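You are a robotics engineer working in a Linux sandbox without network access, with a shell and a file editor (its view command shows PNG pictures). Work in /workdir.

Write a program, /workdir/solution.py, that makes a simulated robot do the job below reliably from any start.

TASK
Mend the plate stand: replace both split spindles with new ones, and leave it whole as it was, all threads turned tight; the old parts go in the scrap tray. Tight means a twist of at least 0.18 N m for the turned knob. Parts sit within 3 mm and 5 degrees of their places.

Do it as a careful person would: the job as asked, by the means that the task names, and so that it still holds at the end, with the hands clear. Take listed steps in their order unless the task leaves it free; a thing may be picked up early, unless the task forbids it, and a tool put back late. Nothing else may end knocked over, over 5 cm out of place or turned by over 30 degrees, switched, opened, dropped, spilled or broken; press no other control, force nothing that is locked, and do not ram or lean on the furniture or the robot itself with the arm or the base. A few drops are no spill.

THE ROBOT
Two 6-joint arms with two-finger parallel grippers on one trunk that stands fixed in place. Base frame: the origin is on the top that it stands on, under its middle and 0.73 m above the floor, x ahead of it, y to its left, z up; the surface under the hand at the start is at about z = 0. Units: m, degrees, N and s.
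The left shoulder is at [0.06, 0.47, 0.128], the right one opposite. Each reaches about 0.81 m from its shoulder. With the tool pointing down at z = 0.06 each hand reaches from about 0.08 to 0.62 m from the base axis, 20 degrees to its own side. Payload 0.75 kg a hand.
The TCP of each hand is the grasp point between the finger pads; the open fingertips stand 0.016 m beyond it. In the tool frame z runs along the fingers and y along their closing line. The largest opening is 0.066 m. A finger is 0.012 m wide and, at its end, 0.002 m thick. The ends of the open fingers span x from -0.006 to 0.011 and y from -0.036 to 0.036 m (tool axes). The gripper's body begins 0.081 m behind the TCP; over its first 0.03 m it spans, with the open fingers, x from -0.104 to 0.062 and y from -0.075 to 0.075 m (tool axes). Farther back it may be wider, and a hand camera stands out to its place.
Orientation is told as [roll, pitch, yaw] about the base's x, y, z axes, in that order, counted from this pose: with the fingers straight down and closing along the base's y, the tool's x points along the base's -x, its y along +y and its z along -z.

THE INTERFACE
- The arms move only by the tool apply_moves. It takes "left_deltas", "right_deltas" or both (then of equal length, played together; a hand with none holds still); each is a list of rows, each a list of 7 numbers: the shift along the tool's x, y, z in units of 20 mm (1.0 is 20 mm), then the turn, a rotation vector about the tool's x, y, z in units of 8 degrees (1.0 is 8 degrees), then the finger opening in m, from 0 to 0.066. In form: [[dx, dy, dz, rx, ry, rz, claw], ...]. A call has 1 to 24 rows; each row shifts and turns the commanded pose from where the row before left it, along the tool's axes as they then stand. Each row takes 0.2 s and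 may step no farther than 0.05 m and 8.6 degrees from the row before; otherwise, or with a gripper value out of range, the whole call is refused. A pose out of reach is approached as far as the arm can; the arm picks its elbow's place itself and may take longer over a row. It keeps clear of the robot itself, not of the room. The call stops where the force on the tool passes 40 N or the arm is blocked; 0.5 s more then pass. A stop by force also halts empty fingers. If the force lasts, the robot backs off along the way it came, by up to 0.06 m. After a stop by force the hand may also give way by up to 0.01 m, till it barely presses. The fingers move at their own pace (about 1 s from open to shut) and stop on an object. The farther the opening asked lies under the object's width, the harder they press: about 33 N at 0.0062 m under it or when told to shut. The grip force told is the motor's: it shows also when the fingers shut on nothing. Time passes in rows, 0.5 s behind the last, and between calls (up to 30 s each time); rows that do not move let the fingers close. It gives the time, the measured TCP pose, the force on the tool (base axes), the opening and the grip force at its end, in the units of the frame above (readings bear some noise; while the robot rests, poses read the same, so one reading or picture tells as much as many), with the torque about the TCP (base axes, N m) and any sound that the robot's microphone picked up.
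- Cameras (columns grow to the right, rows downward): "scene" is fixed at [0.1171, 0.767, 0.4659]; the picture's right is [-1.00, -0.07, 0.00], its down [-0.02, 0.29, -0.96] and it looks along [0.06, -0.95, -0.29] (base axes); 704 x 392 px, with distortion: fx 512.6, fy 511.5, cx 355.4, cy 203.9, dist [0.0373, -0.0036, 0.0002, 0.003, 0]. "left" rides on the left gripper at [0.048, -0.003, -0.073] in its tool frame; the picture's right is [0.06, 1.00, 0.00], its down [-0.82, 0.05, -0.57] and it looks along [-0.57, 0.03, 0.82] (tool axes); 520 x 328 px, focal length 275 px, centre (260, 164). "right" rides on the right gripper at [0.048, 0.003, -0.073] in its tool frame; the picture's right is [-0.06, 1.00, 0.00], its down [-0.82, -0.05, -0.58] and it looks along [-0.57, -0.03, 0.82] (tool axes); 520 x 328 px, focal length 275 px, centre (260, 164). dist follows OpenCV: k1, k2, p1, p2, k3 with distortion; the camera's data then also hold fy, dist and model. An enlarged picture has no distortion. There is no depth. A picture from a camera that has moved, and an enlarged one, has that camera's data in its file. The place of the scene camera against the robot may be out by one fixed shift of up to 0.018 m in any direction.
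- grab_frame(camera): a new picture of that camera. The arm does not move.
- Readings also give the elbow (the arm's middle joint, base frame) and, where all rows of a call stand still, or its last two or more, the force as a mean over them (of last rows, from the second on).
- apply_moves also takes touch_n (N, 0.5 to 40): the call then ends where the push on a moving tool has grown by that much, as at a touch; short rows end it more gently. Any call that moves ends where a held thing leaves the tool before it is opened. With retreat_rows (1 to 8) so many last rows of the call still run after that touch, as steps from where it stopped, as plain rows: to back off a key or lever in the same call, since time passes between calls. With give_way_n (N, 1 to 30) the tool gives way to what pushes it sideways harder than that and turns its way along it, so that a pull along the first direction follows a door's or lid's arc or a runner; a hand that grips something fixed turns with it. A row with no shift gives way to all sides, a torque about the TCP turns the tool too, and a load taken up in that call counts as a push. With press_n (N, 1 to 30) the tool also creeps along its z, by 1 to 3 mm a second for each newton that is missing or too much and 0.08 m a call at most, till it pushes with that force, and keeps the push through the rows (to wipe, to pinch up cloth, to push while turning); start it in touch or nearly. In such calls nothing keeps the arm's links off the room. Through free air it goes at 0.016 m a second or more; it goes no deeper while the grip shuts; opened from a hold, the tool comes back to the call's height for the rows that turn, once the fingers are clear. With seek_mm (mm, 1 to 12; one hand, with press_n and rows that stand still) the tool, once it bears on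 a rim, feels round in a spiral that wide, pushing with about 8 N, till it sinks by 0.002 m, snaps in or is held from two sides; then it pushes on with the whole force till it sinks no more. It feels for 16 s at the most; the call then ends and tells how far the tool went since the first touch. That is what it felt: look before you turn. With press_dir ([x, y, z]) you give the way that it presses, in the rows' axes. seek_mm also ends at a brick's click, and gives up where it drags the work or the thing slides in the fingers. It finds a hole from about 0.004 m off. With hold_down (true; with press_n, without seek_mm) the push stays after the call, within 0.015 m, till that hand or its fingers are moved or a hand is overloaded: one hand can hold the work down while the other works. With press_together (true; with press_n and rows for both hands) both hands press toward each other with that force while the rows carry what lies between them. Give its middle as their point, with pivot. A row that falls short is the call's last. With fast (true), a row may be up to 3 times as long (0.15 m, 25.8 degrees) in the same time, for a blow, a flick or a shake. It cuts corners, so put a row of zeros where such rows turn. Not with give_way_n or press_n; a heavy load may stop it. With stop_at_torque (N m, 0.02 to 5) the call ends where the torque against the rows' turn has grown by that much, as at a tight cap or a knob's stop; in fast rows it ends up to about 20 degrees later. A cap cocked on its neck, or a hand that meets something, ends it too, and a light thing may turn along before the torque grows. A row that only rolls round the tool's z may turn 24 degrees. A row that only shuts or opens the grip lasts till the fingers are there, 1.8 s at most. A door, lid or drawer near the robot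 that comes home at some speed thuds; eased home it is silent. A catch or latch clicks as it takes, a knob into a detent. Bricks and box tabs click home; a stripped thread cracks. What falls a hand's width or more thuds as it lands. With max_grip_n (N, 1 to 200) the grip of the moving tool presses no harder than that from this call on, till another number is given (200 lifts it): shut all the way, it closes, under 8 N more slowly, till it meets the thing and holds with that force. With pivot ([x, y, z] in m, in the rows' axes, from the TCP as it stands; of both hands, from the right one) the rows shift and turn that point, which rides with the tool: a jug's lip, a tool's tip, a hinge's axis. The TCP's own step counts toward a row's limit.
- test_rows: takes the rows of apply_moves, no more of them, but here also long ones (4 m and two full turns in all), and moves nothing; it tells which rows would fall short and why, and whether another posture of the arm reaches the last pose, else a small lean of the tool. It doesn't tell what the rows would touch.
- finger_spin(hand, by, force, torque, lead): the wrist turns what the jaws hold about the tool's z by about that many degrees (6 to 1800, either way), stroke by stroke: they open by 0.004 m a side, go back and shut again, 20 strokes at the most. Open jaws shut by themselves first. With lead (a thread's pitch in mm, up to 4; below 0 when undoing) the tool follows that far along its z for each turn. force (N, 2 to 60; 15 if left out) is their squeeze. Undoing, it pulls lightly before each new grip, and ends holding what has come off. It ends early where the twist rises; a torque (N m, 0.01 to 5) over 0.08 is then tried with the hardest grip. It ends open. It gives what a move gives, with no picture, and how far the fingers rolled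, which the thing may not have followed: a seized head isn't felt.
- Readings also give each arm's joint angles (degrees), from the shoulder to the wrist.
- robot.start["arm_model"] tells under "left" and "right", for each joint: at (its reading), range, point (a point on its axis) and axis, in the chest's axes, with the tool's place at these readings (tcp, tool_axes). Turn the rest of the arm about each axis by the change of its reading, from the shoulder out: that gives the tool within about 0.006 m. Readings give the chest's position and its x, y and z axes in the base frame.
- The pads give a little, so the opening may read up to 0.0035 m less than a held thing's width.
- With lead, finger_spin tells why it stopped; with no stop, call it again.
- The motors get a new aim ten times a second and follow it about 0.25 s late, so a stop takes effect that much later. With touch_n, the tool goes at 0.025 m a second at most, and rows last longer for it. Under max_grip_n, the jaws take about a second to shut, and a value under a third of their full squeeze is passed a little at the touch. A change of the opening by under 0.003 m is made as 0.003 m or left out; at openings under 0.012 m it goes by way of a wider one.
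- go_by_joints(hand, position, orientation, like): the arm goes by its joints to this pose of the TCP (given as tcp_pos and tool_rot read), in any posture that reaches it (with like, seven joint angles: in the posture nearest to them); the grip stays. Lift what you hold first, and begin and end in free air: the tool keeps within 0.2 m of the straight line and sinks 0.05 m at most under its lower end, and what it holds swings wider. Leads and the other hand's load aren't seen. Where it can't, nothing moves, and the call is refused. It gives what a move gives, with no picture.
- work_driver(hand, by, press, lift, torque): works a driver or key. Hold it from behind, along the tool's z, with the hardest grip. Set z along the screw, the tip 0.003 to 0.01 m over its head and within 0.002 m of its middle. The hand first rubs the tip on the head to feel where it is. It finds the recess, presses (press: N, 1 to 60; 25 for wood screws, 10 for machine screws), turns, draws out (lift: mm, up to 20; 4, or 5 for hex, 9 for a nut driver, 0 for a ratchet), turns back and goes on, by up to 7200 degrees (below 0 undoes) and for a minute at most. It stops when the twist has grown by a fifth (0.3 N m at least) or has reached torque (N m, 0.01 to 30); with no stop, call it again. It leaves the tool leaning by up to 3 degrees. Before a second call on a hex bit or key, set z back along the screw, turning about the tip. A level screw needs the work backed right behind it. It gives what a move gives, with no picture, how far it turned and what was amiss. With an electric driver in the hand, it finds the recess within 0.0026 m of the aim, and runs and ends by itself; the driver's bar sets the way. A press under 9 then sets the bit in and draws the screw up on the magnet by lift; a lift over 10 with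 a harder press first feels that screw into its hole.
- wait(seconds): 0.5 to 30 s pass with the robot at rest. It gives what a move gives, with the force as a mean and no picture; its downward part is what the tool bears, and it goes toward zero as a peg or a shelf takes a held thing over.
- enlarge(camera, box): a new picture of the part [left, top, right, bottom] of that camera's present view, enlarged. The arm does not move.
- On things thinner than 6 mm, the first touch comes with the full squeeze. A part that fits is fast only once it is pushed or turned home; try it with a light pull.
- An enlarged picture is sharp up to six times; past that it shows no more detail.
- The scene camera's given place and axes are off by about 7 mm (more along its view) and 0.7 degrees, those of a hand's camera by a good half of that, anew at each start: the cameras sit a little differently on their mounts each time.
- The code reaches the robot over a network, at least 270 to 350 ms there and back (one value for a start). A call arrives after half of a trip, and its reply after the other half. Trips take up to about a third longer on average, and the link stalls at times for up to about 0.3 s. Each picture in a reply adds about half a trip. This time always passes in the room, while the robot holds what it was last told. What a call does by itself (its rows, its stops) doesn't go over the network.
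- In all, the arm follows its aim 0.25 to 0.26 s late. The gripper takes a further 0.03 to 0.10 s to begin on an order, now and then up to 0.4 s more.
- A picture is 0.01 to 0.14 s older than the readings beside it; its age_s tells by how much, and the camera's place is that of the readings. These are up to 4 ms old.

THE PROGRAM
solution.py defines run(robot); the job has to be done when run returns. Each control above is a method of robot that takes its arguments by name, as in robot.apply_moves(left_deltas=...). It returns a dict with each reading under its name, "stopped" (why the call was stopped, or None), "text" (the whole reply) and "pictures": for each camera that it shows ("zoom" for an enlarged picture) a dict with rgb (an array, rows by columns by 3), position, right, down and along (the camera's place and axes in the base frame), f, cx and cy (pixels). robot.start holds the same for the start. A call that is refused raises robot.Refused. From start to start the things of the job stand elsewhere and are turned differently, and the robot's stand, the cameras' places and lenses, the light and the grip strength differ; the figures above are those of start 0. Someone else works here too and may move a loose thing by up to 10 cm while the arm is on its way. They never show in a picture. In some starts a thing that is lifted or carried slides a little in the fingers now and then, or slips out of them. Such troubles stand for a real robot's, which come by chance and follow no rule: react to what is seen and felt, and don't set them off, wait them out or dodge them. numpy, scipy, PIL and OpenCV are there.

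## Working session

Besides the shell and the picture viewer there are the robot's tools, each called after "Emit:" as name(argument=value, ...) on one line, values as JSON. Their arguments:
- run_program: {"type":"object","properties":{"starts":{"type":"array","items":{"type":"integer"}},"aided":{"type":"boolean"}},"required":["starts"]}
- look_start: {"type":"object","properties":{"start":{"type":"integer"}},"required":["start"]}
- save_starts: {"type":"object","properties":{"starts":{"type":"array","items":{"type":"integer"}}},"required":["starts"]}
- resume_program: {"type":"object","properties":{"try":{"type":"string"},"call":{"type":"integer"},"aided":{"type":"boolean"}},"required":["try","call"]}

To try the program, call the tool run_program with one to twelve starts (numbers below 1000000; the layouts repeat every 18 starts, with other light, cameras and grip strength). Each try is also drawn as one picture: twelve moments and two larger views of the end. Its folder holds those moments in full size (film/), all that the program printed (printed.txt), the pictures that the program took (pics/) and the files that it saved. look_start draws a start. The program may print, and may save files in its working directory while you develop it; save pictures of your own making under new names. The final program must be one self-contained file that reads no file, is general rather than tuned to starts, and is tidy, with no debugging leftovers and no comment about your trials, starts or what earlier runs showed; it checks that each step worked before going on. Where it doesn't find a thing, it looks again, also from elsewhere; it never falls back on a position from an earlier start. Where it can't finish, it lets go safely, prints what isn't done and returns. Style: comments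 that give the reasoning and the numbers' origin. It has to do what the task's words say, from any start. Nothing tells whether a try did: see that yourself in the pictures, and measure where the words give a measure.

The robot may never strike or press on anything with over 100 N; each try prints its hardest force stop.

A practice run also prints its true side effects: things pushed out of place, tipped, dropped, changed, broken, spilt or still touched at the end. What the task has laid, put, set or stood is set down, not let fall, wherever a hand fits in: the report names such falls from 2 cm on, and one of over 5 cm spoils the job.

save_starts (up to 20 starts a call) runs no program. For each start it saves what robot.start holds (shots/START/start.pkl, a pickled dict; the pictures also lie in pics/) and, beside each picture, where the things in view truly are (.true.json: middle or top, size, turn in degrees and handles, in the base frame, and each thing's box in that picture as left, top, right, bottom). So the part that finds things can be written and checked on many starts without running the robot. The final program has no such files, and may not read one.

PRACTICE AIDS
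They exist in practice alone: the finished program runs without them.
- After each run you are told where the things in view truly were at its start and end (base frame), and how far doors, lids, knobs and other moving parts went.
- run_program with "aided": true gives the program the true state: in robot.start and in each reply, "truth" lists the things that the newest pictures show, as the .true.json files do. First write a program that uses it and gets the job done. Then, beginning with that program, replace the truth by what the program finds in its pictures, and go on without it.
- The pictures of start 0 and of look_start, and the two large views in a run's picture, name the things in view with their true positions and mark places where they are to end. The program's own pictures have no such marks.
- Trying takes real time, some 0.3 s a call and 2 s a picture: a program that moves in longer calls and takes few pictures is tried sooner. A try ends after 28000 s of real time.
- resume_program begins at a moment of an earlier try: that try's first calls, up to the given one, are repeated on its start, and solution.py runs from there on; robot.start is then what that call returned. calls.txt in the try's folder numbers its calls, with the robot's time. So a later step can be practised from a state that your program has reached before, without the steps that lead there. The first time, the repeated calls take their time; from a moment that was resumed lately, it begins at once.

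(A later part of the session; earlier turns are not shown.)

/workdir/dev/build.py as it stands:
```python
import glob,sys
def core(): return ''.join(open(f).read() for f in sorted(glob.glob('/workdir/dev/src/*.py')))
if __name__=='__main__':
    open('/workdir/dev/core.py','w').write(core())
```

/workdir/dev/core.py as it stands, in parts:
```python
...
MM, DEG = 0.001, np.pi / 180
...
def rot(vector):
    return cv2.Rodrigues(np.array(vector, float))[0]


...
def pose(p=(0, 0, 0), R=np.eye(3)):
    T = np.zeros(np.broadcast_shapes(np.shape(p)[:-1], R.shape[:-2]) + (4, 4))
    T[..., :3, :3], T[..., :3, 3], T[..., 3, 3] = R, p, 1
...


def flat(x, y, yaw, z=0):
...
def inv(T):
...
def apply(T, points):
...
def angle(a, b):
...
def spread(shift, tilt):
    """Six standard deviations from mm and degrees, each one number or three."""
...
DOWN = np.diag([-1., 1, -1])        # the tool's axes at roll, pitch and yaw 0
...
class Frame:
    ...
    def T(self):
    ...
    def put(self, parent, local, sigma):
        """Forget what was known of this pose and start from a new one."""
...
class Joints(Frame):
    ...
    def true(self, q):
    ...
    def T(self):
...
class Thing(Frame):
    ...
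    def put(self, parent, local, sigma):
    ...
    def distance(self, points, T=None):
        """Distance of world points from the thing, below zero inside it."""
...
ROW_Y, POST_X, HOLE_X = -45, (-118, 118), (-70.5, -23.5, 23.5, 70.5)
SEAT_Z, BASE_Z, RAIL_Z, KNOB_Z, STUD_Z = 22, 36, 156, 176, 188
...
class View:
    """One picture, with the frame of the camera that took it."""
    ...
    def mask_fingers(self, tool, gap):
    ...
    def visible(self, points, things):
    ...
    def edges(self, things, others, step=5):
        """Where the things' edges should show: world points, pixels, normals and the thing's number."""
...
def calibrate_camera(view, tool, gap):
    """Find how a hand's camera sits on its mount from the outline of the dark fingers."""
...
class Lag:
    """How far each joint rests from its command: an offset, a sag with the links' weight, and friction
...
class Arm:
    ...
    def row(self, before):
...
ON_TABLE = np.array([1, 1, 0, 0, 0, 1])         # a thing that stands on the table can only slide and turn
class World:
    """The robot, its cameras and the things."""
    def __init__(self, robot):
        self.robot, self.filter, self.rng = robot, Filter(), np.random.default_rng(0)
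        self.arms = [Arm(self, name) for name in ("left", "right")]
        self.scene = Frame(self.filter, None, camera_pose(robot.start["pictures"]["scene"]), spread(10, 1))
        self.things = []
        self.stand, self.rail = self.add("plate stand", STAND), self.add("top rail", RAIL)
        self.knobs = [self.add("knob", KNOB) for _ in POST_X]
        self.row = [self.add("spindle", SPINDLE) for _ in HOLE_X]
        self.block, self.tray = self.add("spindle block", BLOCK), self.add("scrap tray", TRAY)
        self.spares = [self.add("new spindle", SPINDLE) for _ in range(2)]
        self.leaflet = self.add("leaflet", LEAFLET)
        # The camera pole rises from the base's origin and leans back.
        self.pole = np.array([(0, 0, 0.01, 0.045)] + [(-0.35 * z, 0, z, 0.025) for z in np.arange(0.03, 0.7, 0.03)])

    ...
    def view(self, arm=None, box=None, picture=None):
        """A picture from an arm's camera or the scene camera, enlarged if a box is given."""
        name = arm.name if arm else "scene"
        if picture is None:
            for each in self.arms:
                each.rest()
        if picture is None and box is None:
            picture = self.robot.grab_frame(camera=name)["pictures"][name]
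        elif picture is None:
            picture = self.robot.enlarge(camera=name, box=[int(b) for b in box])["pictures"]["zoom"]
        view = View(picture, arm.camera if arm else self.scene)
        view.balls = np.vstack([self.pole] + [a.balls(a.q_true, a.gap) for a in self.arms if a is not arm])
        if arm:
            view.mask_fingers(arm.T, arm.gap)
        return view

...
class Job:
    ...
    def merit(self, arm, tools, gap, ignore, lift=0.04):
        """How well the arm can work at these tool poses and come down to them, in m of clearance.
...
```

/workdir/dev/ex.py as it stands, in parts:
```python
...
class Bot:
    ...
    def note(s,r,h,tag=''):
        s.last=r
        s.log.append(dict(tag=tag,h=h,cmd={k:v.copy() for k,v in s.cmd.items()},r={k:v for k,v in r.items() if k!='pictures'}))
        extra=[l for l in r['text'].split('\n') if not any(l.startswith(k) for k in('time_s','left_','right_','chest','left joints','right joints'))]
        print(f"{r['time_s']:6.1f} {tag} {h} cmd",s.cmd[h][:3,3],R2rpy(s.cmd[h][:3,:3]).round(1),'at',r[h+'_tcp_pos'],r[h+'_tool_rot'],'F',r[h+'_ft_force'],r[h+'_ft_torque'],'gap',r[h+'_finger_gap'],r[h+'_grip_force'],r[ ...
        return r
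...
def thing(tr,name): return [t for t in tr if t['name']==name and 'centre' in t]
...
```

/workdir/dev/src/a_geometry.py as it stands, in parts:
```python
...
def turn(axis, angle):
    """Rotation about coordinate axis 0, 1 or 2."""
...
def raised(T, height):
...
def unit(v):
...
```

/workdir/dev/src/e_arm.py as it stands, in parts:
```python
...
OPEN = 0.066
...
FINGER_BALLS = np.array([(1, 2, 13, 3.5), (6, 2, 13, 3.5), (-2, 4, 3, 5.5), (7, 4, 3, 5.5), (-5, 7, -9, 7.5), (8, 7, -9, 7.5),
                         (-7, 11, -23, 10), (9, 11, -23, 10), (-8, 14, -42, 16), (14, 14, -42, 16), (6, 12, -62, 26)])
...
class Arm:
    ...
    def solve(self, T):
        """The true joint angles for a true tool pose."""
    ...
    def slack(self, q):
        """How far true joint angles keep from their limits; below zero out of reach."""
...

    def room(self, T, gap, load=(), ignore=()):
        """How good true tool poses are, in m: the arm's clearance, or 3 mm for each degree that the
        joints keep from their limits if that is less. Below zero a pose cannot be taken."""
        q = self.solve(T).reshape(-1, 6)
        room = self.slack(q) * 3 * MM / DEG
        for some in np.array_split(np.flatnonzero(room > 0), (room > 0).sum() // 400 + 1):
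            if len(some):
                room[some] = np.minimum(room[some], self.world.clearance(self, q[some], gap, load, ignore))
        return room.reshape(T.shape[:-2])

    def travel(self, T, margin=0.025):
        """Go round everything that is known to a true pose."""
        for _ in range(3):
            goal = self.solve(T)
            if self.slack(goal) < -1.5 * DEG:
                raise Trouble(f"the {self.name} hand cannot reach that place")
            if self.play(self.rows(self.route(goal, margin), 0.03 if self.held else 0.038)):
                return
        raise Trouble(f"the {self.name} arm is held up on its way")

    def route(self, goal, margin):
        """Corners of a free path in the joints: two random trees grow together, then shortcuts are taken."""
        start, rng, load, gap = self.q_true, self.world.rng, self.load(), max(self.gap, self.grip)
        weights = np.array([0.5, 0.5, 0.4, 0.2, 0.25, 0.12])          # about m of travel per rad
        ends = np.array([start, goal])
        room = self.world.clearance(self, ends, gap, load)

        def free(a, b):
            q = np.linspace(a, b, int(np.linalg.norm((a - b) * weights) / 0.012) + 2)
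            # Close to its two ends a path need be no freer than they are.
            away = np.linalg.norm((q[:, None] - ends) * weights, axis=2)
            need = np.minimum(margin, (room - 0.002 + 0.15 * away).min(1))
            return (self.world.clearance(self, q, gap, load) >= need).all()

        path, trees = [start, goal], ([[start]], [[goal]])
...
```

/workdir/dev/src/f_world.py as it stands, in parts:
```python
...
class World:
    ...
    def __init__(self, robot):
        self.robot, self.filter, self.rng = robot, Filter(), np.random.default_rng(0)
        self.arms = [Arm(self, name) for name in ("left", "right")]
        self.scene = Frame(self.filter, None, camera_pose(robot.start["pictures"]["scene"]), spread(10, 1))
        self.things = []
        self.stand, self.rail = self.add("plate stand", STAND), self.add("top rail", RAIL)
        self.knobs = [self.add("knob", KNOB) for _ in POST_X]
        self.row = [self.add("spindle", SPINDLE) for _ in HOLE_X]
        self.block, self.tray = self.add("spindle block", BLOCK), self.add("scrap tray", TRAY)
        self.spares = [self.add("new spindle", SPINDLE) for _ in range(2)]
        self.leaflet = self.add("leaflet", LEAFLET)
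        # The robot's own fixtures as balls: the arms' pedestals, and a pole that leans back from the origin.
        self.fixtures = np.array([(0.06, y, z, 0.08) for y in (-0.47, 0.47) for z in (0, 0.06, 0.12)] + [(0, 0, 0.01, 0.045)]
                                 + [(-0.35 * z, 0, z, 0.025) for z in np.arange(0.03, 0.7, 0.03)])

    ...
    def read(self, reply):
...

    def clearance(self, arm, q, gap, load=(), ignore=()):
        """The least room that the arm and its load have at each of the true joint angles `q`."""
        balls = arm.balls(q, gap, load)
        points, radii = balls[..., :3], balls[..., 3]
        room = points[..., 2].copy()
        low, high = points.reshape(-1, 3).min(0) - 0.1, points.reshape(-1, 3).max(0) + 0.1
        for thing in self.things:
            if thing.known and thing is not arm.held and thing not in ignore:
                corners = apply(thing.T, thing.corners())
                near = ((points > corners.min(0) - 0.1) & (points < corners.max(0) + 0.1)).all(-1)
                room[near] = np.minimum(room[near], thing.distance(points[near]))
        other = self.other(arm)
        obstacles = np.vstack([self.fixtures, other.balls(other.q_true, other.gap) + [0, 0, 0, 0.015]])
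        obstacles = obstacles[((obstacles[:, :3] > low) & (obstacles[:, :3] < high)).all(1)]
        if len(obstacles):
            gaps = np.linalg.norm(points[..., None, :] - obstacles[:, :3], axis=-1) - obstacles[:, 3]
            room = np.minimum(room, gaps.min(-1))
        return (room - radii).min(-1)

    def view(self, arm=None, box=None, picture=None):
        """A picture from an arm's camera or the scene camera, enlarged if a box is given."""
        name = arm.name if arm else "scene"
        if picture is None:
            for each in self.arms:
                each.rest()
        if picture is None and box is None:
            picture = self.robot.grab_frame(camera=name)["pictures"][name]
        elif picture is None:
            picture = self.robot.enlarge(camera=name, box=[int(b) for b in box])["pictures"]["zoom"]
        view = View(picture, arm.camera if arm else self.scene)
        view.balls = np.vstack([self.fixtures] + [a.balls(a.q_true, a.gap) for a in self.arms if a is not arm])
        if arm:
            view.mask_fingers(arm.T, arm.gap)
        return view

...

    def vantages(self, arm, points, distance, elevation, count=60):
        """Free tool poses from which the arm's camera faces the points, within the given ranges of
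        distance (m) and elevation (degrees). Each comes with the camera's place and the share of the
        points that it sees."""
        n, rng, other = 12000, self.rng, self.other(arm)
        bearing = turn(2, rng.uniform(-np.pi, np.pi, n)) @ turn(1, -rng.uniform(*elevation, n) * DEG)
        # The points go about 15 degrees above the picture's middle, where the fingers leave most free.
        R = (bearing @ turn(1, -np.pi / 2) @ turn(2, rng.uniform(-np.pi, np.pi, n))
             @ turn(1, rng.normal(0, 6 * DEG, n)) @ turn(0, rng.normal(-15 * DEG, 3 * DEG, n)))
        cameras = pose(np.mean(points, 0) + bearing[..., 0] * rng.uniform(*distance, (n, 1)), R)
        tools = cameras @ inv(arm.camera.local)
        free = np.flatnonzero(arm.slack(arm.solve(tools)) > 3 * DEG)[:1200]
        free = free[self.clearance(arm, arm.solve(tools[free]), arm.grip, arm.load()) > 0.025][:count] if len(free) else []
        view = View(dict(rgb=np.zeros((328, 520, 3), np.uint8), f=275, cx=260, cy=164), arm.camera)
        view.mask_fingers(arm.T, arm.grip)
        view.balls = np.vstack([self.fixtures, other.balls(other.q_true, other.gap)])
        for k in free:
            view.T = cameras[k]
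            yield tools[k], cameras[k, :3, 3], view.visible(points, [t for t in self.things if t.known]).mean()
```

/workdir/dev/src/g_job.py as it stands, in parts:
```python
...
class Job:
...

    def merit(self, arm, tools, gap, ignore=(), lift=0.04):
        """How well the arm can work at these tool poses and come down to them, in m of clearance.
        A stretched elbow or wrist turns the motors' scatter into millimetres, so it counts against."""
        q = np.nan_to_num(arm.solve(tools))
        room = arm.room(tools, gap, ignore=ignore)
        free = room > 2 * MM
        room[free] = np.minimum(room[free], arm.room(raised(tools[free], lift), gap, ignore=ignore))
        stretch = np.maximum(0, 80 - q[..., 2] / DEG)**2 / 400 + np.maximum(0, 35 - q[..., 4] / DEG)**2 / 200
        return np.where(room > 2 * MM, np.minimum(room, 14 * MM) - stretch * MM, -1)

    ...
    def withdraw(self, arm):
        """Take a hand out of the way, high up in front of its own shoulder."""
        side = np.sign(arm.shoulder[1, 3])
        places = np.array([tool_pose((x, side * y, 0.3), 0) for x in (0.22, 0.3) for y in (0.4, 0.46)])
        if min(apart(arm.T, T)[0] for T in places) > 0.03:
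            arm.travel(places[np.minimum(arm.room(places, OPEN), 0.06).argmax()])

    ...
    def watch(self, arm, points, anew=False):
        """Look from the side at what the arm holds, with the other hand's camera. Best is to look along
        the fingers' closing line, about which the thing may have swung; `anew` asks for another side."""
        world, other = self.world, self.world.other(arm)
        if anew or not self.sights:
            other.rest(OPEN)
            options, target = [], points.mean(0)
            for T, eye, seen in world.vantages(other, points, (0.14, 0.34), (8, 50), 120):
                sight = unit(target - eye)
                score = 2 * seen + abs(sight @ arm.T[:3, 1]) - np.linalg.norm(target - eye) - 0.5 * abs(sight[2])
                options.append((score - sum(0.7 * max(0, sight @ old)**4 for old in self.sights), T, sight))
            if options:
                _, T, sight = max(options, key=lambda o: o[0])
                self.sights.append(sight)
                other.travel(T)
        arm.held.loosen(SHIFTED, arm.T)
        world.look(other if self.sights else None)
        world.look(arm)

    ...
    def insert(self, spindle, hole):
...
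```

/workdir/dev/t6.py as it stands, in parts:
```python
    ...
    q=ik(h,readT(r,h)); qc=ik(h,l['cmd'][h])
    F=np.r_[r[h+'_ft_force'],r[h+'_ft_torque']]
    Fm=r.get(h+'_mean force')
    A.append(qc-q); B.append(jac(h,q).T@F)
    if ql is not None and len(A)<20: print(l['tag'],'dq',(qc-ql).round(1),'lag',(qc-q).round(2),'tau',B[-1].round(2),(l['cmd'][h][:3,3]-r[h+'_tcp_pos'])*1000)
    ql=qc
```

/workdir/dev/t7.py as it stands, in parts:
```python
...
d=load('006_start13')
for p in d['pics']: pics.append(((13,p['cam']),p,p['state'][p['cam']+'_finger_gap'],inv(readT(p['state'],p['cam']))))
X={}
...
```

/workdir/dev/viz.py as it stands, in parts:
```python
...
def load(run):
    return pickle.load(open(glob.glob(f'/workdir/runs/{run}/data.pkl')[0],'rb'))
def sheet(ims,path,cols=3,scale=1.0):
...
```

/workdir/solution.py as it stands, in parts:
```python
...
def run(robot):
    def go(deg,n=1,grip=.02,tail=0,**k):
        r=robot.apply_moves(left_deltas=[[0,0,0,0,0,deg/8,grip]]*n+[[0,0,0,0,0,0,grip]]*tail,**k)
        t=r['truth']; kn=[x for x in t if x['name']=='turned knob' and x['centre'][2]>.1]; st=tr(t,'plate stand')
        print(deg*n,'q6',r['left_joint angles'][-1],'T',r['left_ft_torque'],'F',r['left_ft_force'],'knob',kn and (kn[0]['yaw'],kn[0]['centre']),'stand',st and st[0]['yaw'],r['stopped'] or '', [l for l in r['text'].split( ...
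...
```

```bash
cd /workdir/dev; df -h /workdir | tail -1; du -sh /workdir/runs; free -g | head -2; cp dv.py dv_old.py; cat > dv.py <<'EOF'
"""dev-only helpers"""
import builtins
import numpy as np
np.set_printoptions(precision=2,suppress=True,linewidth=200)
CUR={'w':None}
def LOG(*a):
    w=CUR['w']; print(f"#{w.robot.n if w else 0}",*[(round(x,3) if isinstance(x,float) else x) for x in a],flush=True)
builtins.LOG=LOG
from core import *
import core
import pickle,time,glob,json,os,re,gzip,traceback
from viz import sheet
def draw(v,u,sc=2,col=(0,255,0),im=None):
    if im is None:
        im=cv2.resize(v.rgb,None,fx=sc,fy=sc,interpolation=cv2.INTER_CUBIC)
    for x in u: cv2.circle(im,tuple(np.round(((x+.5)*sc-.5)*4).astype(int).tolist()),3,col,-1,cv2.LINE_AA,2)
    return im
def tr(truth,name): return [t for t in truth if t['name']==name and 'centre' in t]
def TT(t): return flat(*t['centre'][:2],t['yaw']*DEG)
def from_truth(w,truth):
    for name,th in(('plate stand',w.stand),('spindle block',w.block),('scrap tray',w.tray),('plate stand leaflet',w.leaflet)):
        if tr(truth,name) and not th.known:
            t=tr(truth,name)[0]; th.put(None,TT(t),spread(1,.5)*ON_TABLE)
            if th is w.stand:
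                w.rail.put(th,pose((0,ROW_Y*MM,RAIL_Z*MM)),spread(.3,.1))
                for k,x in zip(w.knobs,POST_X): k.put(th,pose(np.array([x,ROW_Y,KNOB_Z])*MM),spread(.3,.2))
                for k,x in zip(w.row,HOLE_X): k.put(th,pose(np.array([x,ROW_Y,SEAT_Z])*MM),spread(.3,.2))
            if th is w.block:
                for k,y in zip(w.spares,(-26,26)): k.put(th,pose(np.array([0,y,8])*MM),spread(.5,(1,1,0)))
class Spy:
    """logs the calls, counts them"""
    def __init__(s,robot,n=0): s.r=robot; s.n=n; s.start=robot.start; s.Refused=robot.Refused; s.loud=False; s.truth=robot.start.get('truth'); s.hist=[]
    def __getattr__(s,name):
        if name.startswith('__'): raise AttributeError(name)
        f=getattr(s.r,name)
        def g(**k):
            s.n+=1; r=f(**k)
            if r.get('truth'):
                s.truth=r['truth']
                with open('truth.jsonl','a') as o: o.write(json.dumps([s.n,[(t['name'],t['centre'],t['yaw'],t['tilt']) for t in s.truth if 'centre' in t]])+'\n')
            extra=[l for l in r['text'].split('\n') if l and not any(l.startswith(x) for x in('stops so far','time_s','left_','right_','chest','left joints','right joints'))]
            if name not in('grab_frame','enlarge'):
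                h=k.get('hand') or('left' if 'left_deltas' in k else 'right')
                if s.loud or r.get('stopped') or extra:
                    o={a:b for a,b in k.items() if 'deltas' not in a and a!='hand'}
                    print(f"   #{s.n} {r.get('time_s')} {h} {o or ''}",r.get(h+'_tcp_pos'),'F',r.get(h+'_ft_force'),r.get(h+'_ft_torque'),'gap',r.get(h+'_finger_gap'),r.get(h+'_grip_force'),extra or r.get('stopped') or '',flush=True)
            return r
        return g
def dump(path,w,**more):
    r=w.robot; w.robot=None
    for a in w.arms: a.robot=None
    with gzip.open(path,'wb',1) as f: pickle.dump((w,r.n,more),f)
    w.robot=r
    for a in w.arms: a.robot=r
def load(path):
    with gzip.open(path,'rb') as f: return pickle.load(f)
def rundir(run): return glob.glob(f'/workdir/runs/{run}')[0]
def resume(robot,run,name):
    w,n,more=load(f'{rundir(run)}/{name}.gz'); w.robot=Spy(robot,n); CUR['w']=w
    for a in w.arms: a.robot=w.robot
    return w,more
def show(w,name):
    for t in tr(w.robot.truth,name): print('   truth',name,t['centre'],t['yaw'],t['tilt'],t['foot_top_z'])
NAMES={'plate stand':['plate stand'],'top rail':['top rail'],'knob':['turned knob'],'spindle':['spindle','split spindle'],'new spindle':['spindle'],'spindle block':['spindle block'],'scrap tray':['scrap tray'],'leaflet':['plate stand leaflet']}
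def off_truth(w,t):
    c=[x for n in NAMES[t.name] for x in tr(w.robot.truth or [],n)]
    if not c: return None,None
    x=min(c,key=lambda x:np.linalg.norm(t.middle-x['centre'])); return np.array(x['centre'])-t.middle,x
def overlay(w,v,tag,sc=None):
    th=[t for t in w.things if t.known and t is not w.leaflet]; sc=sc or(1.5 if v.size[0]<600 else 1.15)
    im=draw(v,v.edges(th,th)[1] if th else [],sc=sc); cv2.putText(im,tag,(5,20),0,.7,(255,255,0),2); return im
EOF
cat > sim.py <<'EOF'
"""kinematic stand-in for the robot: checks planning and code paths only"""
from dv import *
class Sim:
    class Refused(Exception): pass
    def __init__(s,st):
        s.start=st; s.n=0; s.T={}; s.gap={}; s.w=None; s.strokes=0; s.tw=0; s.truth=None
        for h in('left','right'):
            s.T[h]=pose(st[h+'_tcp_pos'],Rotation.from_euler('xyz',st[h+'_tool_rot'],degrees=True).as_matrix()@DOWN); s.gap[h]=.066
    def apply_moves(s,**k):
        s.n+=1; stop=None; h='left' if 'left_deltas' in k else 'right'; a=s.w.arms[h=='right']
        for r in k[h+'_deltas']:
            r=np.array(r); assert np.linalg.norm(r[:3])*.02<=.05 and(np.linalg.norm(r[3:6])*8<=8.6 or(not r[:5].any() and abs(r[5])<=3)),r
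            s.T[h]=s.T[h]@pose(r[:3]*.02,rot(r[3:6]*8*DEG)); s.gap[h]=r[6]
        if s.gap[h]<.005:
            p=apply(s.T[h],[0,0,.004])[None]; t=min([t for t in s.w.things if t.known],key=lambda t:t.distance(p)[0])
            s.gap[h]={'knob':.0275,'top rail':.025,'plate stand':.023}.get(t.name,.012)
        if 'stop_at_torque' in k:
            s.strokes+=1; s.tw=0
            if s.strokes%9==0: stop='torque'
        else: s.tw+=.03*(len(k[h+'_deltas'])==1)
        out=dict(stopped=stop,text='')
        for h in s.T:
            out.update({h+'_tcp_pos':s.T[h][:3,3],h+'_tool_rot':Rotation.from_matrix(s.T[h][:3,:3]@DOWN).as_euler('xyz',degrees=True),h+'_finger_gap':s.gap[h],h+'_grip_force':30,h+'_ft_force':np.zeros(3),h+'_ft_torque':np.array([0,0,s.tw])})
        return out
def layout(s):
    truth=[]
    for s2 in(s,s+18):
        for c in('scene','left','right'): truth+=json.load(open(f'/workdir/shots/{s2}/pics/000_{c}.true.json'))['things']
    if os.path.exists('/workdir/dev/layouts.json'): truth+=json.load(open('/workdir/dev/layouts.json')).get(str(s),[])
    return truth
def simworld(s):
    Lag.__call__=lambda self,q,way:0*q; Lag.learn=lambda *a:0; World.look=lambda *a,**k:{}
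    r=Sim(pickle.load(open(f'/workdir/shots/{s}/start.pkl','rb'))); w=World(r); r.w=w; CUR['w']=w; from_truth(w,layout(s)); return w
EOF
cat > t14.py <<'EOF'
from sim import *
import sys
builtins.LOG=lambda *a:print('  ',*a) if a[0] in('slide',) else None
for s in map(int,sys.argv[1:]):
    w=simworld(s); j=Job(w); t0=time.time(); print('layout',s)
    ch=j.choose
    def choose(thing,*a,**k):
        t=time.time(); arm,g=ch(thing,*a,**k); T=thing.T@g; print(f'   {thing.name}: {arm.name[0]} tilt {angle(T[:3,2],-Z)/DEG:.0f} merit {j.merit(arm,T[None],.04,[thing])[0]*1000:.1f} {time.time()-t:.1f}s',end=';'); return arm,g
    j.choose=choose
    steps=[(j.unscrew,0),(j.unscrew,1),(j.lift_rail,),(j.scrap,w.row[0]),(j.scrap,w.row[2])]+([(j.insert,w.spares[0],0),(j.insert,w.spares[1],2)] if w.block.known else [])+[(j.replace_rail,),(j.screw_on,0),(j.screw_on,1)]
    for f,*a in steps:
        try: f(*a)
        except Trouble as e: print('\n   TROUBLE',f.__name__,e); break
    print('\n   calls',w.robot.n,'cpu %.0f'%(time.time()-t0))
EOF
python3 build.py; python3 t14.py 0 1
```

```text
/dev/vda        252G  2.2G   79G   3% /
421M	/workdir/runs
               total        used        free      shared  buff/cache   available
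Mem:               3           0           3           0           0           3
layout 0
   top rail: r tilt 0 merit 12.9 0.2s;   spindle: r tilt 30 merit 14.0 0.5s;   spindle: r tilt 50 merit -1000.0 0.4s;   new spindle: l tilt 20 merit 14.0 0.2s;   new spindle: l tilt 25 merit 14.0 0.3s;   top rail: r tilt 0 merit 3.5 0.0s;   knob: l tilt 0 merit 6.5 0.0s;   knob: r tilt 0 merit 6.5 0.0s;
   calls 337 cpu 18
layout 1
   slide 0.038871206311547 0.011972634247341008 -17.0164245780987 0.08172645521043288 0.08172645521043288
   top rail: r tilt 0 merit 13.4 0.2s;   spindle: r tilt 25 merit 14.0 0.5s;   spindle: r tilt 45 merit 3.4 0.3s;   new spindle: l tilt 10 merit 14.0 0.4s;   new spindle: l tilt 20 merit 14.0 0.3s;   top rail: r tilt 0 merit 3.5 0.0s;   knob: l tilt 0 merit 6.5 0.0s;   knob: r tilt 0 merit 6.5 0.0s;
   calls 357 cpu 22
```

```bash
cd /workdir/dev; python3 - <<'EOF'
p='src/f_world.py'; s=open(p).read()
a=s.index("    def clearance("); b=s.index("    def view(")
s=s[:a]+'''    def clearance(self, arm, q, gap, load=(), ignore=()):
        """The room around each of the arm's balls at the true joint angles `q`. Until the tall things
        have been found, all that lies below their tops counts as taken."""
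        balls = arm.balls(q, gap, load)
        points, radii = balls[..., :3], balls[..., 3]
        room = points[..., 2] - self.floor
        low, high = points.reshape(-1, 3).min(0) - 0.15, points.reshape(-1, 3).max(0) + 0.15
        for thing in self.things:
            if thing.known and thing is not arm.held and thing not in ignore:
                corners = apply(thing.T, thing.corners())
                near = ((points > corners.min(0) - 0.1) & (points < corners.max(0) + 0.1)).all(-1)
                room[near] = np.minimum(room[near], thing.distance(points[near]))
        other = self.other(arm)
        obstacles = np.vstack([self.fixtures, other.balls(other.q_true, other.gap) + [0, 0, 0, 0.015]])
        for ball in obstacles[((obstacles[:, :3] > low) & (obstacles[:, :3] < high)).all(1)]:
            room = np.minimum(room, np.linalg.norm(points - ball[:3], axis=-1) - ball[3])
        return room - radii

'''+s[b:]
a=s.index("    def vantages(")
s=s[:a]+'''    def vantages(self, arm, targets, distance, elevation, count):
        """Free tool poses from which the arm's camera faces one of the targets, within the given ranges
        of distance (m) and elevation (degrees). Each comes with an empty view from there."""
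        n, rng, other = 12000, self.rng, self.other(arm)
        bearing = turn(2, rng.uniform(-np.pi, np.pi, n)) @ turn(1, -rng.uniform(*elevation, n) * DEG)
        # The target goes about 15 degrees above the picture's middle, where the fingers leave most free.
        R = (bearing @ turn(1, -np.pi / 2) @ turn(2, rng.uniform(-np.pi, np.pi, n))
             @ turn(1, rng.normal(0, 6 * DEG, n)) @ turn(0, rng.normal(-15 * DEG, 3 * DEG, n)))
        cameras = pose(rng.choice(targets, n) + bearing[..., 0] * rng.uniform(*distance, (n, 1)), R)
        tools = cameras @ inv(arm.camera.local)
        # The room beside the table is not known, so the hand stays between the shoulders.
        free = np.flatnonzero((arm.slack(arm.solve(tools)) > 3 * DEG) & (abs(cameras[:, 1, 3]) < 0.46))[:10 * count]
        free = free[arm.room(tools[free], arm.grip, arm.load()).min(1) > 0.025][:count]
        view = View(dict(rgb=np.zeros((328, 520, 3), np.uint8), f=275, cx=260, cy=164), arm.camera)
        view.mask_fingers(arm.T, arm.grip)
        view.balls = np.vstack([self.fixtures, other.balls(other.q_true, other.gap)])
        for k in free:
            view.T = cameras[k]
            yield tools[k], view

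    @property
    def known(self):
        return [thing for thing in self.things if thing.known]
'''
s=s.replace("        self.things = []\n","        self.things, self.floor = [], 0.27\n")
open(p,'w').write(s)

p='src/e_arm.py'; s=open(p).read()
a=s.index("    def room("); b=s.index("    def travel(")
s=s[:a]+'''    def room(self, T, gap, load=(), ignore=()):
        """For true tool poses, the room in m around the fingers, and around the rest of the arm; for that
        also 8 mm count for each degree that the joints keep from their limits. Below zero a pose is barred."""
        q, n = self.solve(T).reshape(-1, 6), 2 * len(FINGER_BALLS)
        room = np.repeat(self.slack(q)[:, None] * 8 * MM / DEG, 2, 1)
        able = np.flatnonzero(room[:, 1] > 0)
        for some in np.array_split(able, len(able) // 400 + 1) if len(able) else ():
            each = self.world.clearance(self, q[some], gap, load, ignore)
            room[some] = np.column_stack([each[:, :n].min(1), np.minimum(room[some, 1], each[:, n:].min(1))])
        return room.reshape(T.shape[:-2] + (2,))

'''+s[b:]
s=s.replace("room = self.world.clearance(self, ends, gap, load)\n","room = self.world.clearance(self, ends, gap, load).min(1)\n")
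s=s.replace("return (self.world.clearance(self, q, gap, load) >= need).all()","return (self.world.clearance(self, q, gap, load).min(1) >= need).all()")
open(p,'w').write(s)

p='src/g_job.py'; s=open(p).read()
a=s.index("    def merit("); b=s.index("    def choose(")
s=s[:a]+'''    def merit(self, arm, tools, gap, ignore=()):
        """How well the arm can work at these tool poses and come down to them, in m of room; -1 if not at
        all. A stretched elbow or wrist turns the motors' scatter into millimetres, so it counts against."""
        q, least = np.nan_to_num(arm.solve(tools)), np.array([1.5, 4]) * MM
        room = arm.room(tools, gap, ignore=ignore)
        free = (room > least).all(-1)
        room[free] = np.minimum(room[free], arm.room(raised(tools[free], 0.05), gap, ignore=ignore))
        stretch = np.maximum(0, 80 - q[..., 2] / DEG)**2 / 400 + np.maximum(0, 35 - q[..., 4] / DEG)**2 / 200
        return np.where((room > least).all(-1), np.minimum(room, (0.008, 0.025)) @ (0.7, 0.35) - stretch * MM, -1)

'''+s[b:]
s=s.replace("np.minimum(arm.room(places, OPEN), 0.06).argmax()","np.minimum(arm.room(places, OPEN).min(1), 0.06).argmax()")
s=s.replace('''            for T, eye, seen in world.vantages(other, points, (0.14, 0.34), (8, 50), 120):
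                sight = unit(target - eye)
                score = 2 * seen + abs(sight @ arm.T[:3, 1]) - np.linalg.norm(target - eye) - 0.5 * abs(sight[2])
''','''            for T, view in world.vantages(other, [target], (0.14, 0.34), (8, 50), 120):
                sight, distance = unit(target - view.T[:3, 3]), np.linalg.norm(target - view.T[:3, 3])
                score = 2 * view.visible(points, world.known).mean() + abs(sight @ arm.T[:3, 1]) - distance - 0.5 * abs(sight[2])
''')
open(p,'w').write(s)
EOF
python3 build.py; cat > ../solution.py <<'EOF'
import sys; sys.path.insert(0,'/workdir/dev')
from dv import *
def run(robot):
    w=World(Spy(robot)); CUR['w']=w; st=robot.start; j=Job(w); truth=list(st['truth'])
    views=[w.view(None,picture=st['pictures']['scene'])]; dump('s0.gz',w,view=views[0],arm=None)
    for i,a in enumerate(w.arms):
        v=w.view(a,picture=st['pictures'][a.name]); c=calibrate_camera(v,a.tool,a.gap); v=w.view(a,picture=st['pictures'][a.name]); dump(f's{i+1}.gz',w,view=v,arm=i)
    grid=np.array([(x,y,z) for x in np.arange(0,.56,.04) for y in np.arange(-.4,.41,.04) for z in(0,.1)]); want=np.ones(len(grid))
    for n in range(6):
        a=w.arms[n%2]; j.withdraw(w.other(a)); best=None
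        for T,v in w.vantages(a,grid,(.45,.65),(55,90),150):
            seen=v.visible(grid,[])&(np.linalg.norm(grid-v.T[:3,3],axis=1)<.75); sc=want@seen
            if best is None or sc>best[0]: best=sc,T,seen
        sc,T,seen=best; want[seen]*=.25; a.travel(T); v=w.view(a); dump(f's{n+3}.gz',w,view=v,arm=n%2); truth+=w.robot.truth
        print(round(sc),round(want.sum()),v.T[:3,3],a.q/DEG)
    json.dump(truth,open('truth.json','w'))
EOF
```

```text
(no output)
```

Emit:
run_program(starts=[3,5], aided=true)

```text
start 3: the program crashed; ended at 0 s after 0 calls; force stops 0; side effects: none; picture: runs/037_start3/film.png
truly, at the start (base frame, m): plate stand middle [0.179, -0.099, 0.094], turned -86.0 degrees; top rail middle [0.134, -0.102, 0.166], turned -86.0 degrees; spindle middle [0.229, 0.129, 0.082], turned -77.0 degrees; spindle middle [0.133, -0.079, 0.096], turned -86.0 degrees; spindle middle [0.279, 0.14, 0.082], turned 23.0 degrees; spindle middle [0.139, -0.173, 0.096], turned -86.0 degrees; turned knob middle [0.126, 0.015, 0.193], turned -86.0 degrees; turned knob middle [0.143, -0.22, 0.193], turned -86.0 degrees; split spindle middle [0.129, -0.032, 0.096], turned -86.0 degrees; split spindle middle [0.136, -0.126, 0.096], turned -86.0 degrees; scrap tray top [0.21, -0.305, 0.004], turned -90.0 degrees; plate stand leaflet middle [0.478, -0.163, 0.133], turned -75.0 degrees; scrap tray middle [0.21, -0.305, 0.015], turned -90.0 degrees
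truly, at the end (base frame, m): plate stand middle [0.179, -0.099, 0.094], turned -86.0 degrees; top rail middle [0.134, -0.102, 0.166], turned -86.0 degrees; spindle middle [0.229, 0.129, 0.082], turned -77.0 degrees; spindle middle [0.133, -0.079, 0.096], turned -86.0 degrees; spindle middle [0.279, 0.14, 0.082], turned 23.0 degrees; spindle middle [0.139, -0.173, 0.096], turned -86.0 degrees; turned knob middle [0.126, 0.015, 0.193], turned -86.0 degrees; turned knob middle [0.143, -0.22, 0.193], turned -86.0 degrees; split spindle middle [0.129, -0.032, 0.096], turned -86.0 degrees; split spindle middle [0.136, -0.126, 0.096], turned -86.0 degrees; scrap tray top [0.21, -0.305, 0.004], turned -90.0 degrees; plate stand leaflet middle [0.478, -0.163, 0.133], turned -75.0 degrees; scrap tray middle [0.21, -0.305, 0.015], turned -90.0 degrees
Traceback (most recent call last):
  File "solution.py", line 10, in run
    a=w.arms[n%2]; j.withdraw(w.other(a)); best=None
                   ~~~~~~~~~~^^^^^^^^^^^^
  File "/workdir/dev/core.py", line 1126, in withdraw
    arm.travel(places[np.minimum(arm.room(places, OPEN).min(1), 0.06).argmax()])
    ~~~~~~~~~~^^^^^^^^^^^^^^^^^^^^^^^^^^^^^^^^^^^^^^^^^^^^^^^^^^^^^^^^^^^^^^^^^^
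  File "/workdir/dev/core.py", line 868, in travel
    if self.play(self.rows(self.route(goal, margin), 0.03 if self.held else 0.038)):
                           ~~~~~~~~~~^^^^^^^^^^^^^^
  File "/workdir/dev/core.py", line 891, in route
    raise Trouble(f"no free way for the {self.name} arm")
core.Trouble: no free way for the right arm

start 5: the program crashed; ended at 0 s after 0 calls; force stops 0; side effects: none; picture: runs/037_start5/film.png
truly, at the start (base frame, m): plate stand middle [0.266, 0.159, 0.094], turned 113.0 degrees; top rail middle [0.308, 0.177, 0.166], turned 113.0 degrees; spindle middle [0.151, -0.084, 0.082], turned 66.0 degrees; spindle middle [0.317, 0.155, 0.096], turned 113.0 degrees; spindle middle [0.103, -0.063, 0.082], turned 166.0 degrees; spindle middle [0.28, 0.241, 0.096], turned 113.0 degrees; turned knob middle [0.355, 0.068, 0.193], turned 113.0 degrees; turned knob middle [0.261, 0.285, 0.193], turned 113.0 degrees; split spindle middle [0.336, 0.112, 0.096], turned 113.0 degrees; split spindle middle [0.298, 0.198, 0.096], turned 113.0 degrees; scrap tray middle [0.053, 0.198, 0.015], turned 4.0 degrees
truly, at the end (base frame, m): plate stand middle [0.266, 0.159, 0.094], turned 113.0 degrees; top rail middle [0.308, 0.177, 0.166], turned 113.0 degrees; spindle middle [0.151, -0.084, 0.082], turned 66.0 degrees; spindle middle [0.317, 0.155, 0.096], turned 113.0 degrees; spindle middle [0.103, -0.063, 0.082], turned 166.0 degrees; spindle middle [0.28, 0.241, 0.096], turned 113.0 degrees; turned knob middle [0.355, 0.068, 0.193], turned 113.0 degrees; turned knob middle [0.261, 0.285, 0.193], turned 113.0 degrees; split spindle middle [0.336, 0.112, 0.096], turned 113.0 degrees; split spindle middle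 [0.298, 0.198, 0.096], turned 113.0 degrees; scrap tray middle [0.053, 0.198, 0.015], turned 4.0 degrees
Traceback (most recent call last):
  File "solution.py", line 14, in run
    sc,T,seen=best; want[seen]*=.25; a.travel(T); v=w.view(a); dump(f's{n+3}.gz',w,view=v,arm=n%2); truth+=w.robot.truth
    ^^^^^^^^^
TypeError: cannot unpack non-iterable NoneType object
```

```bash
cd /workdir/dev; python3 - <<'EOF'
p='src/f_world.py'; s=open(p).read()
s=s.replace("room = points[..., 2] - self.floor\n","room = points[..., 2] - self.floor * (np.linalg.norm(points - arm.base.p, axis=-1) > 0.25)\n")
open(p,'w').write(s)
p='src/g_job.py'; s=open(p).read()
s=s.replace("side * y, 0.3), 0)","side * y, 0.32), 0)")
open(p,'w').write(s)
EOF
python3 build.py; cat > t15.py <<'EOF'
from sim import *
import runpy
st=pickle.load(open('/workdir/shots/5/start.pkl','rb')); r=Sim(st); w=World(r); r.w=w; j=Job(w)
grid=np.array([(x,y,z) for x in np.arange(0,.56,.04) for y in np.arange(-.4,.41,.04) for z in(0,.1)]); want=np.ones(len(grid))
Lag.__call__=lambda self,q,way:0*q; Lag.learn=lambda *a:0
for n in range(6):
    a=w.arms[n%2]; j.withdraw(w.other(a)); best=None; c=0
    for T,v in w.vantages(a,grid,(.45,.65),(55,90),150):
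        seen=v.visible(grid,[])&(np.linalg.norm(grid-v.T[:3,3],axis=1)<.75); sc=want@seen; c+=1
        if best is None or sc>best[0]: best=sc,T,seen,v.T
    sc,T,seen,C=best; want[seen]*=.25; a.travel(T)
    print(c,round(sc),round(want.sum()),C[:3,3],a.q/DEG)
EOF
python3 t15.py
```

```text
150 381 344 [0.21 0.08 0.57] [ -62.32    4.51   44.91  -11.21   87.35 -150.17]
150 164 221 [ 0.13 -0.11  0.42] [ 64.32   8.13  62.84  29.45 100.88  44.64]
150 104 143 [0.29 0.15 0.57] [-56.33  -0.03  48.03   0.56  91.04 165.27]
150 59 99 [ 0.44 -0.44  0.49] [  15.59    5.14   51.12  -18.98  117.2  -141.18]
150 48 63 [0.33 0.28 0.55] [-52.54  -1.03  49.56  30.9  117.77 137.33]
150 26 43 [ 0.33 -0.29  0.57] [  33.85   -8.44   51.69    7.98  101.66 -148.86]
```

Emit:
run_program(starts=[3,5,9,17], aided=true)

```text
start 3: the program ran to its end; ended at 102 s after 37 calls; force stops 0; side effects: none; picture: runs/038_start3/film.png
truly, at the start (base frame, m): plate stand middle [0.179, -0.099, 0.094], turned -86.0 degrees; top rail middle [0.134, -0.102, 0.166], turned -86.0 degrees; spindle middle [0.229, 0.129, 0.082], turned -77.0 degrees; spindle middle [0.133, -0.079, 0.096], turned -86.0 degrees; spindle middle [0.279, 0.14, 0.082], turned 23.0 degrees; spindle middle [0.139, -0.173, 0.096], turned -86.0 degrees; turned knob middle [0.126, 0.015, 0.193], turned -86.0 degrees; turned knob middle [0.143, -0.22, 0.193], turned -86.0 degrees; split spindle middle [0.129, -0.032, 0.096], turned -86.0 degrees; split spindle middle [0.136, -0.126, 0.096], turned -86.0 degrees; scrap tray top [0.21, -0.305, 0.004], turned -90.0 degrees; plate stand leaflet middle [0.478, -0.163, 0.133], turned -75.0 degrees; scrap tray middle [0.21, -0.305, 0.015], turned -90.0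 degrees
truly, at the end (base frame, m): plate stand middle [0.179, -0.099, 0.094], turned -86.0 degrees; top rail middle [0.134, -0.102, 0.166], turned -86.0 degrees; spindle middle [0.229, 0.129, 0.082], turned -77.0 degrees; spindle middle [0.133, -0.079, 0.096], turned -86.0 degrees; spindle middle [0.279, 0.14, 0.082], turned 23.0 degrees; spindle middle [0.139, -0.173, 0.096], turned -86.0 degrees; turned knob middle [0.126, 0.015, 0.193], turned -86.0 degrees; turned knob middle [0.143, -0.22, 0.193], turned -86.0 degrees; split spindle middle [0.129, -0.032, 0.096], turned -86.0 degrees; split spindle middle [0.136, -0.126, 0.096], turned -86.0 degrees; scrap tray top [0.21, -0.305, 0.004], turned -90.0 degrees; plate stand leaflet middle [0.478, -0.163, 0.133], turned -75.0 degrees
379 346 [0.21 0.08 0.57] [ -62.69    4.32   44.38  -10.49   87.19 -150.25]
170 218 [ 0.14 -0.11  0.41] [ 64.42   8.44  61.77  28.71 101.3   44.36]
101 143 [0.29 0.15 0.56] [-56.85  -0.82  49.47   0.7   90.41 165.27]
62 96 [ 0.28 -0.31  0.58] [  62.54  -11.23   56.57  -44.99  112.29 -127.02]
45 62 [0.33 0.28 0.54] [-52.25  -1.26  49.74  30.82 117.66 137.08]
26 43 [ 0.34 -0.29  0.57] [  34.36   -8.12   50.89    7.28  101.92 -149.53]

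start 5: the program ran to its end; ended at 99 s after 35 calls; force stops 0; side effects: none; picture: runs/038_start5/film.png
truly, at the start (base frame, m): plate stand middle [0.266, 0.159, 0.094], turned 113.0 degrees; top rail middle [0.308, 0.177, 0.166], turned 113.0 degrees; spindle middle [0.151, -0.084, 0.082], turned 66.0 degrees; spindle middle [0.317, 0.155, 0.096], turned 113.0 degrees; spindle middle [0.103, -0.063, 0.082], turned 166.0 degrees; spindle middle [0.28, 0.241, 0.096], turned 113.0 degrees; turned knob middle [0.355, 0.068, 0.193], turned 113.0 degrees; turned knob middle [0.261, 0.285, 0.193], turned 113.0 degrees; split spindle middle [0.336, 0.112, 0.096], turned 113.0 degrees; split spindle middle [0.298, 0.198, 0.096], turned 113.0 degrees; scrap tray middle [0.053, 0.198, 0.015], turned 4.0 degrees
truly, at the end (base frame, m): plate stand middle [0.266, 0.159, 0.094], turned 113.0 degrees; top rail middle [0.308, 0.177, 0.166], turned 113.0 degrees; spindle middle [0.151, -0.084, 0.082], turned 66.0 degrees; spindle middle [0.317, 0.155, 0.096], turned 113.0 degrees; spindle middle [0.103, -0.063, 0.082], turned 166.0 degrees; spindle middle [0.28, 0.241, 0.096], turned 113.0 degrees; turned knob middle [0.355, 0.068, 0.193], turned 113.0 degrees; turned knob middle [0.261, 0.285, 0.193], turned 113.0 degrees; split spindle middle [0.336, 0.112, 0.096], turned 113.0 degrees; split spindle middle [0.298, 0.198, 0.096], turned 113.0 degrees; scrap tray top [0.053, 0.198, 0.004], turned 4.0 degrees; scrap tray middle [0.053, 0.198, 0.015], turned 4.0 degrees
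397 332 [0.22 0.07 0.56] [ -63.13    6.22   38.8   -10.43   91.11 -151.17]
160 212 [ 0.13 -0.11  0.41] [ 64.84   8.55  61.4   28.69 101.56  44.73]
98 139 [0.29 0.15 0.57] [-57.07   1.43  42.4    1.44  94.41 165.11]
60 94 [ 0.3  -0.3   0.55] [  56.6    -6.17   54.56  -37.06  115.51 -112.04]
45 60 [0.21 0.34 0.59] [-51.39 -32.19  69.53   8.23  95.36 159.1 ]
24 43 [ 0.37 -0.3   0.53] [  33.2    -2.64   49.76   -6.62  113.02 -164.  ]

start 9: the program ran to its end; ended at 79 s after 32 calls; force stops 0; side effects: none; picture: runs/038_start9/film.png
truly, at the start (base frame, m): plate stand middle [0.219, -0.086, 0.094], turned -95.0 degrees; top rail middle [0.174, -0.082, 0.166], turned -95.0 degrees; spindle middle [0.109, 0.107, 0.082], turned -85.0 degrees; spindle middle [0.176, -0.059, 0.096], turned -95.0 degrees; spindle middle [0.161, 0.112, 0.082], turned 15.0 degrees; spindle middle [0.168, -0.153, 0.096], turned -95.0 degrees; turned knob middle [0.183, 0.035, 0.193], turned -95.0 degrees; turned knob middle [0.164, -0.2, 0.193], turned -95.0 degrees; split spindle middle [0.179, -0.012, 0.096], turned -95.0 degrees; split spindle middle [0.172, -0.106, 0.096], turned -95.0 degrees; scrap tray top [0.21, -0.305, 0.004], turned -90.0 degrees; plate stand leaflet middle [0.454, -0.186, 0.133], turned -83.0 degrees; scrap tray middle [0.21, -0.305, 0.015], turned -90.0 degrees
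truly, at the end (base frame, m): plate stand middle [0.219, -0.086, 0.094], turned -95.0 degrees; top rail middle [0.174, -0.082, 0.166], turned -95.0 degrees; spindle middle [0.109, 0.107, 0.082], turned -85.0 degrees; spindle middle [0.176, -0.059, 0.096], turned -95.0 degrees; spindle middle [0.161, 0.112, 0.082], turned 15.0 degrees; spindle middle [0.168, -0.153, 0.096], turned -95.0 degrees; turned knob middle [0.183, 0.035, 0.193], turned -95.0 degrees; turned knob middle [0.164, -0.2, 0.193], turned -95.0 degrees; split spindle middle [0.179, -0.012, 0.096], turned -95.0 degrees; split spindle middle [0.172, -0.106, 0.096], turned -95.0 degrees; scrap tray top [0.21, -0.305, 0.004], turned -90.0 degrees; plate stand leaflet middle [0.454, -0.186, 0.133], turned -83.0 degrees; scrap tray middle [0.21, -0.305, 0.015], turned -90.0 degrees
389 338 [0.21 0.07 0.57] [ -62.66    5.91   40.1   -10.9    89.87 -150.22]
164 215 [ 0.06 -0.19  0.44] [ 72.73 -13.57  79.82  18.81  93.62  47.67]
93 145 [0.17 0.22 0.62] [ -40.61   -2.92   34.27  -45.42  118.71 -141.34]
88 79 [ 0.32 -0.2   0.56] [  61.5    11.21   28.79  -32.48  119.84 -149.67]
31 56 [0.11 0.02 0.46] [-69.13   9.36  59.86 -37.48  77.77 -83.74]
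24 38 [ 0.31 -0.22  0.41] [ 58.29  -2.56  75.18 -19.18  82.66 -49.02]

start 17: the program ran to its end; ended at 88 s after 35 calls; force stops 0; side effects: none; picture: runs/038_start17/film.png
truly, at the start (base frame, m): plate stand middle [0.209, -0.077, 0.094], turned -82.0 degrees; top rail middle [0.165, -0.083, 0.166], turned -82.0 degrees; spindle middle [0.071, 0.157, 0.082], turned -113.0 degrees; spindle middle [0.161, -0.06, 0.096], turned -82.0 degrees; spindle middle [0.119, 0.137, 0.082], turned -13.0 degrees; spindle middle [0.175, -0.153, 0.096], turned -82.0 degrees; turned knob middle [0.148, 0.034, 0.193], turned -82.0 degrees; turned knob middle [0.181, -0.2, 0.193], turned -82.0 degrees; split spindle middle [0.155, -0.013, 0.096], turned -82.0 degrees; split spindle middle [0.168, -0.106, 0.096], turned -82.0 degrees; scrap tray top [0.16, -0.305, 0.004], turned -90.0 degrees; plate stand leaflet middle [0.463, -0.072, 0.133], turned -99.0 degrees; scrap tray middle [0.16, -0.305, 0.015], turned -90.0 degrees
truly, at the end (base frame, m): plate stand middle [0.209, -0.077, 0.094], turned -82.0 degrees; top rail middle [0.165, -0.083, 0.166], turned -82.0 degrees; spindle middle [0.071, 0.157, 0.082], turned -113.0 degrees; spindle middle [0.161, -0.06, 0.096], turned -82.0 degrees; spindle middle [0.119, 0.137, 0.082], turned -13.0 degrees; spindle middle [0.175, -0.153, 0.096], turned -82.0 degrees; turned knob middle [0.148, 0.034, 0.193], turned -82.0 degrees; turned knob middle [0.181, -0.2, 0.193], turned -82.0 degrees; split spindle middle [0.155, -0.013, 0.096], turned -82.0 degrees; split spindle middle [0.168, -0.106, 0.096], turned -82.0 degrees; scrap tray top [0.16, -0.305, 0.004], turned -90.0 degrees
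390 338 [0.21 0.08 0.56] [ -62.48    5.35   41.05  -11.21   89.41 -150.08]
168 212 [ 0.14 -0.11  0.42] [ 65.33   8.15  61.89  28.5  101.03  45.5 ]
96 140 [0.33 0.08 0.5 ] [ -47.28    5.04   58.36  -24.8    72.93 -156.66]
53 100 [ 0.4  -0.3   0.52] [  7.69  14.05  42.74  56.49 117.98 109.25]
53 60 [0.33 0.28 0.54] [-52.69  -0.12  45.83  31.78 119.7  139.36]
22 44 [ 0.34 -0.29  0.57] [  32.68   -7.5    49.76    8.57  102.57 -150.59]
```

```bash
cd /workdir/dev; cat > t16.py <<'EOF'
from dv import *
ims=[]
for s in(3,5,17):
    for n in range(3,9):
        w,_,m=load(f'/workdir/runs/038_start{s}/s{n}.gz'); ims.append(m['view'].rgb)
sheet(ims,'/workdir/pics/s.jpg',cols=3,scale=1)
L={}
for s in(3,5,9,17):
    t=json.load(open(f'/workdir/runs/038_start{s}/truth.json')); L[s]=t; print(s,[(x['name'],x['centre'],x['yaw']) for x in tr(t,'spindle block')[:1]+tr(t,'plate stand leaflet')[:1]])
json.dump(L,open('layouts.json','w'))
EOF
python3 t16.py
```

```text
3 [('spindle block', [0.254, 0.134, 0.011], -77.0), ('plate stand leaflet', [0.478, -0.163, 0.133], -75.0)]
5 [('spindle block', [0.127, -0.074, 0.011], 66.0), ('plate stand leaflet', [-0.175, 0.065, 0.133], 93.0)]
9 [('spindle block', [0.135, 0.109, 0.011], -85.0), ('plate stand leaflet', [0.454, -0.186, 0.133], -83.0)]
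17 [('spindle block', [0.095, 0.147, 0.011], -113.0), ('plate stand leaflet', [0.463, -0.072, 0.133], -99.0)]
```

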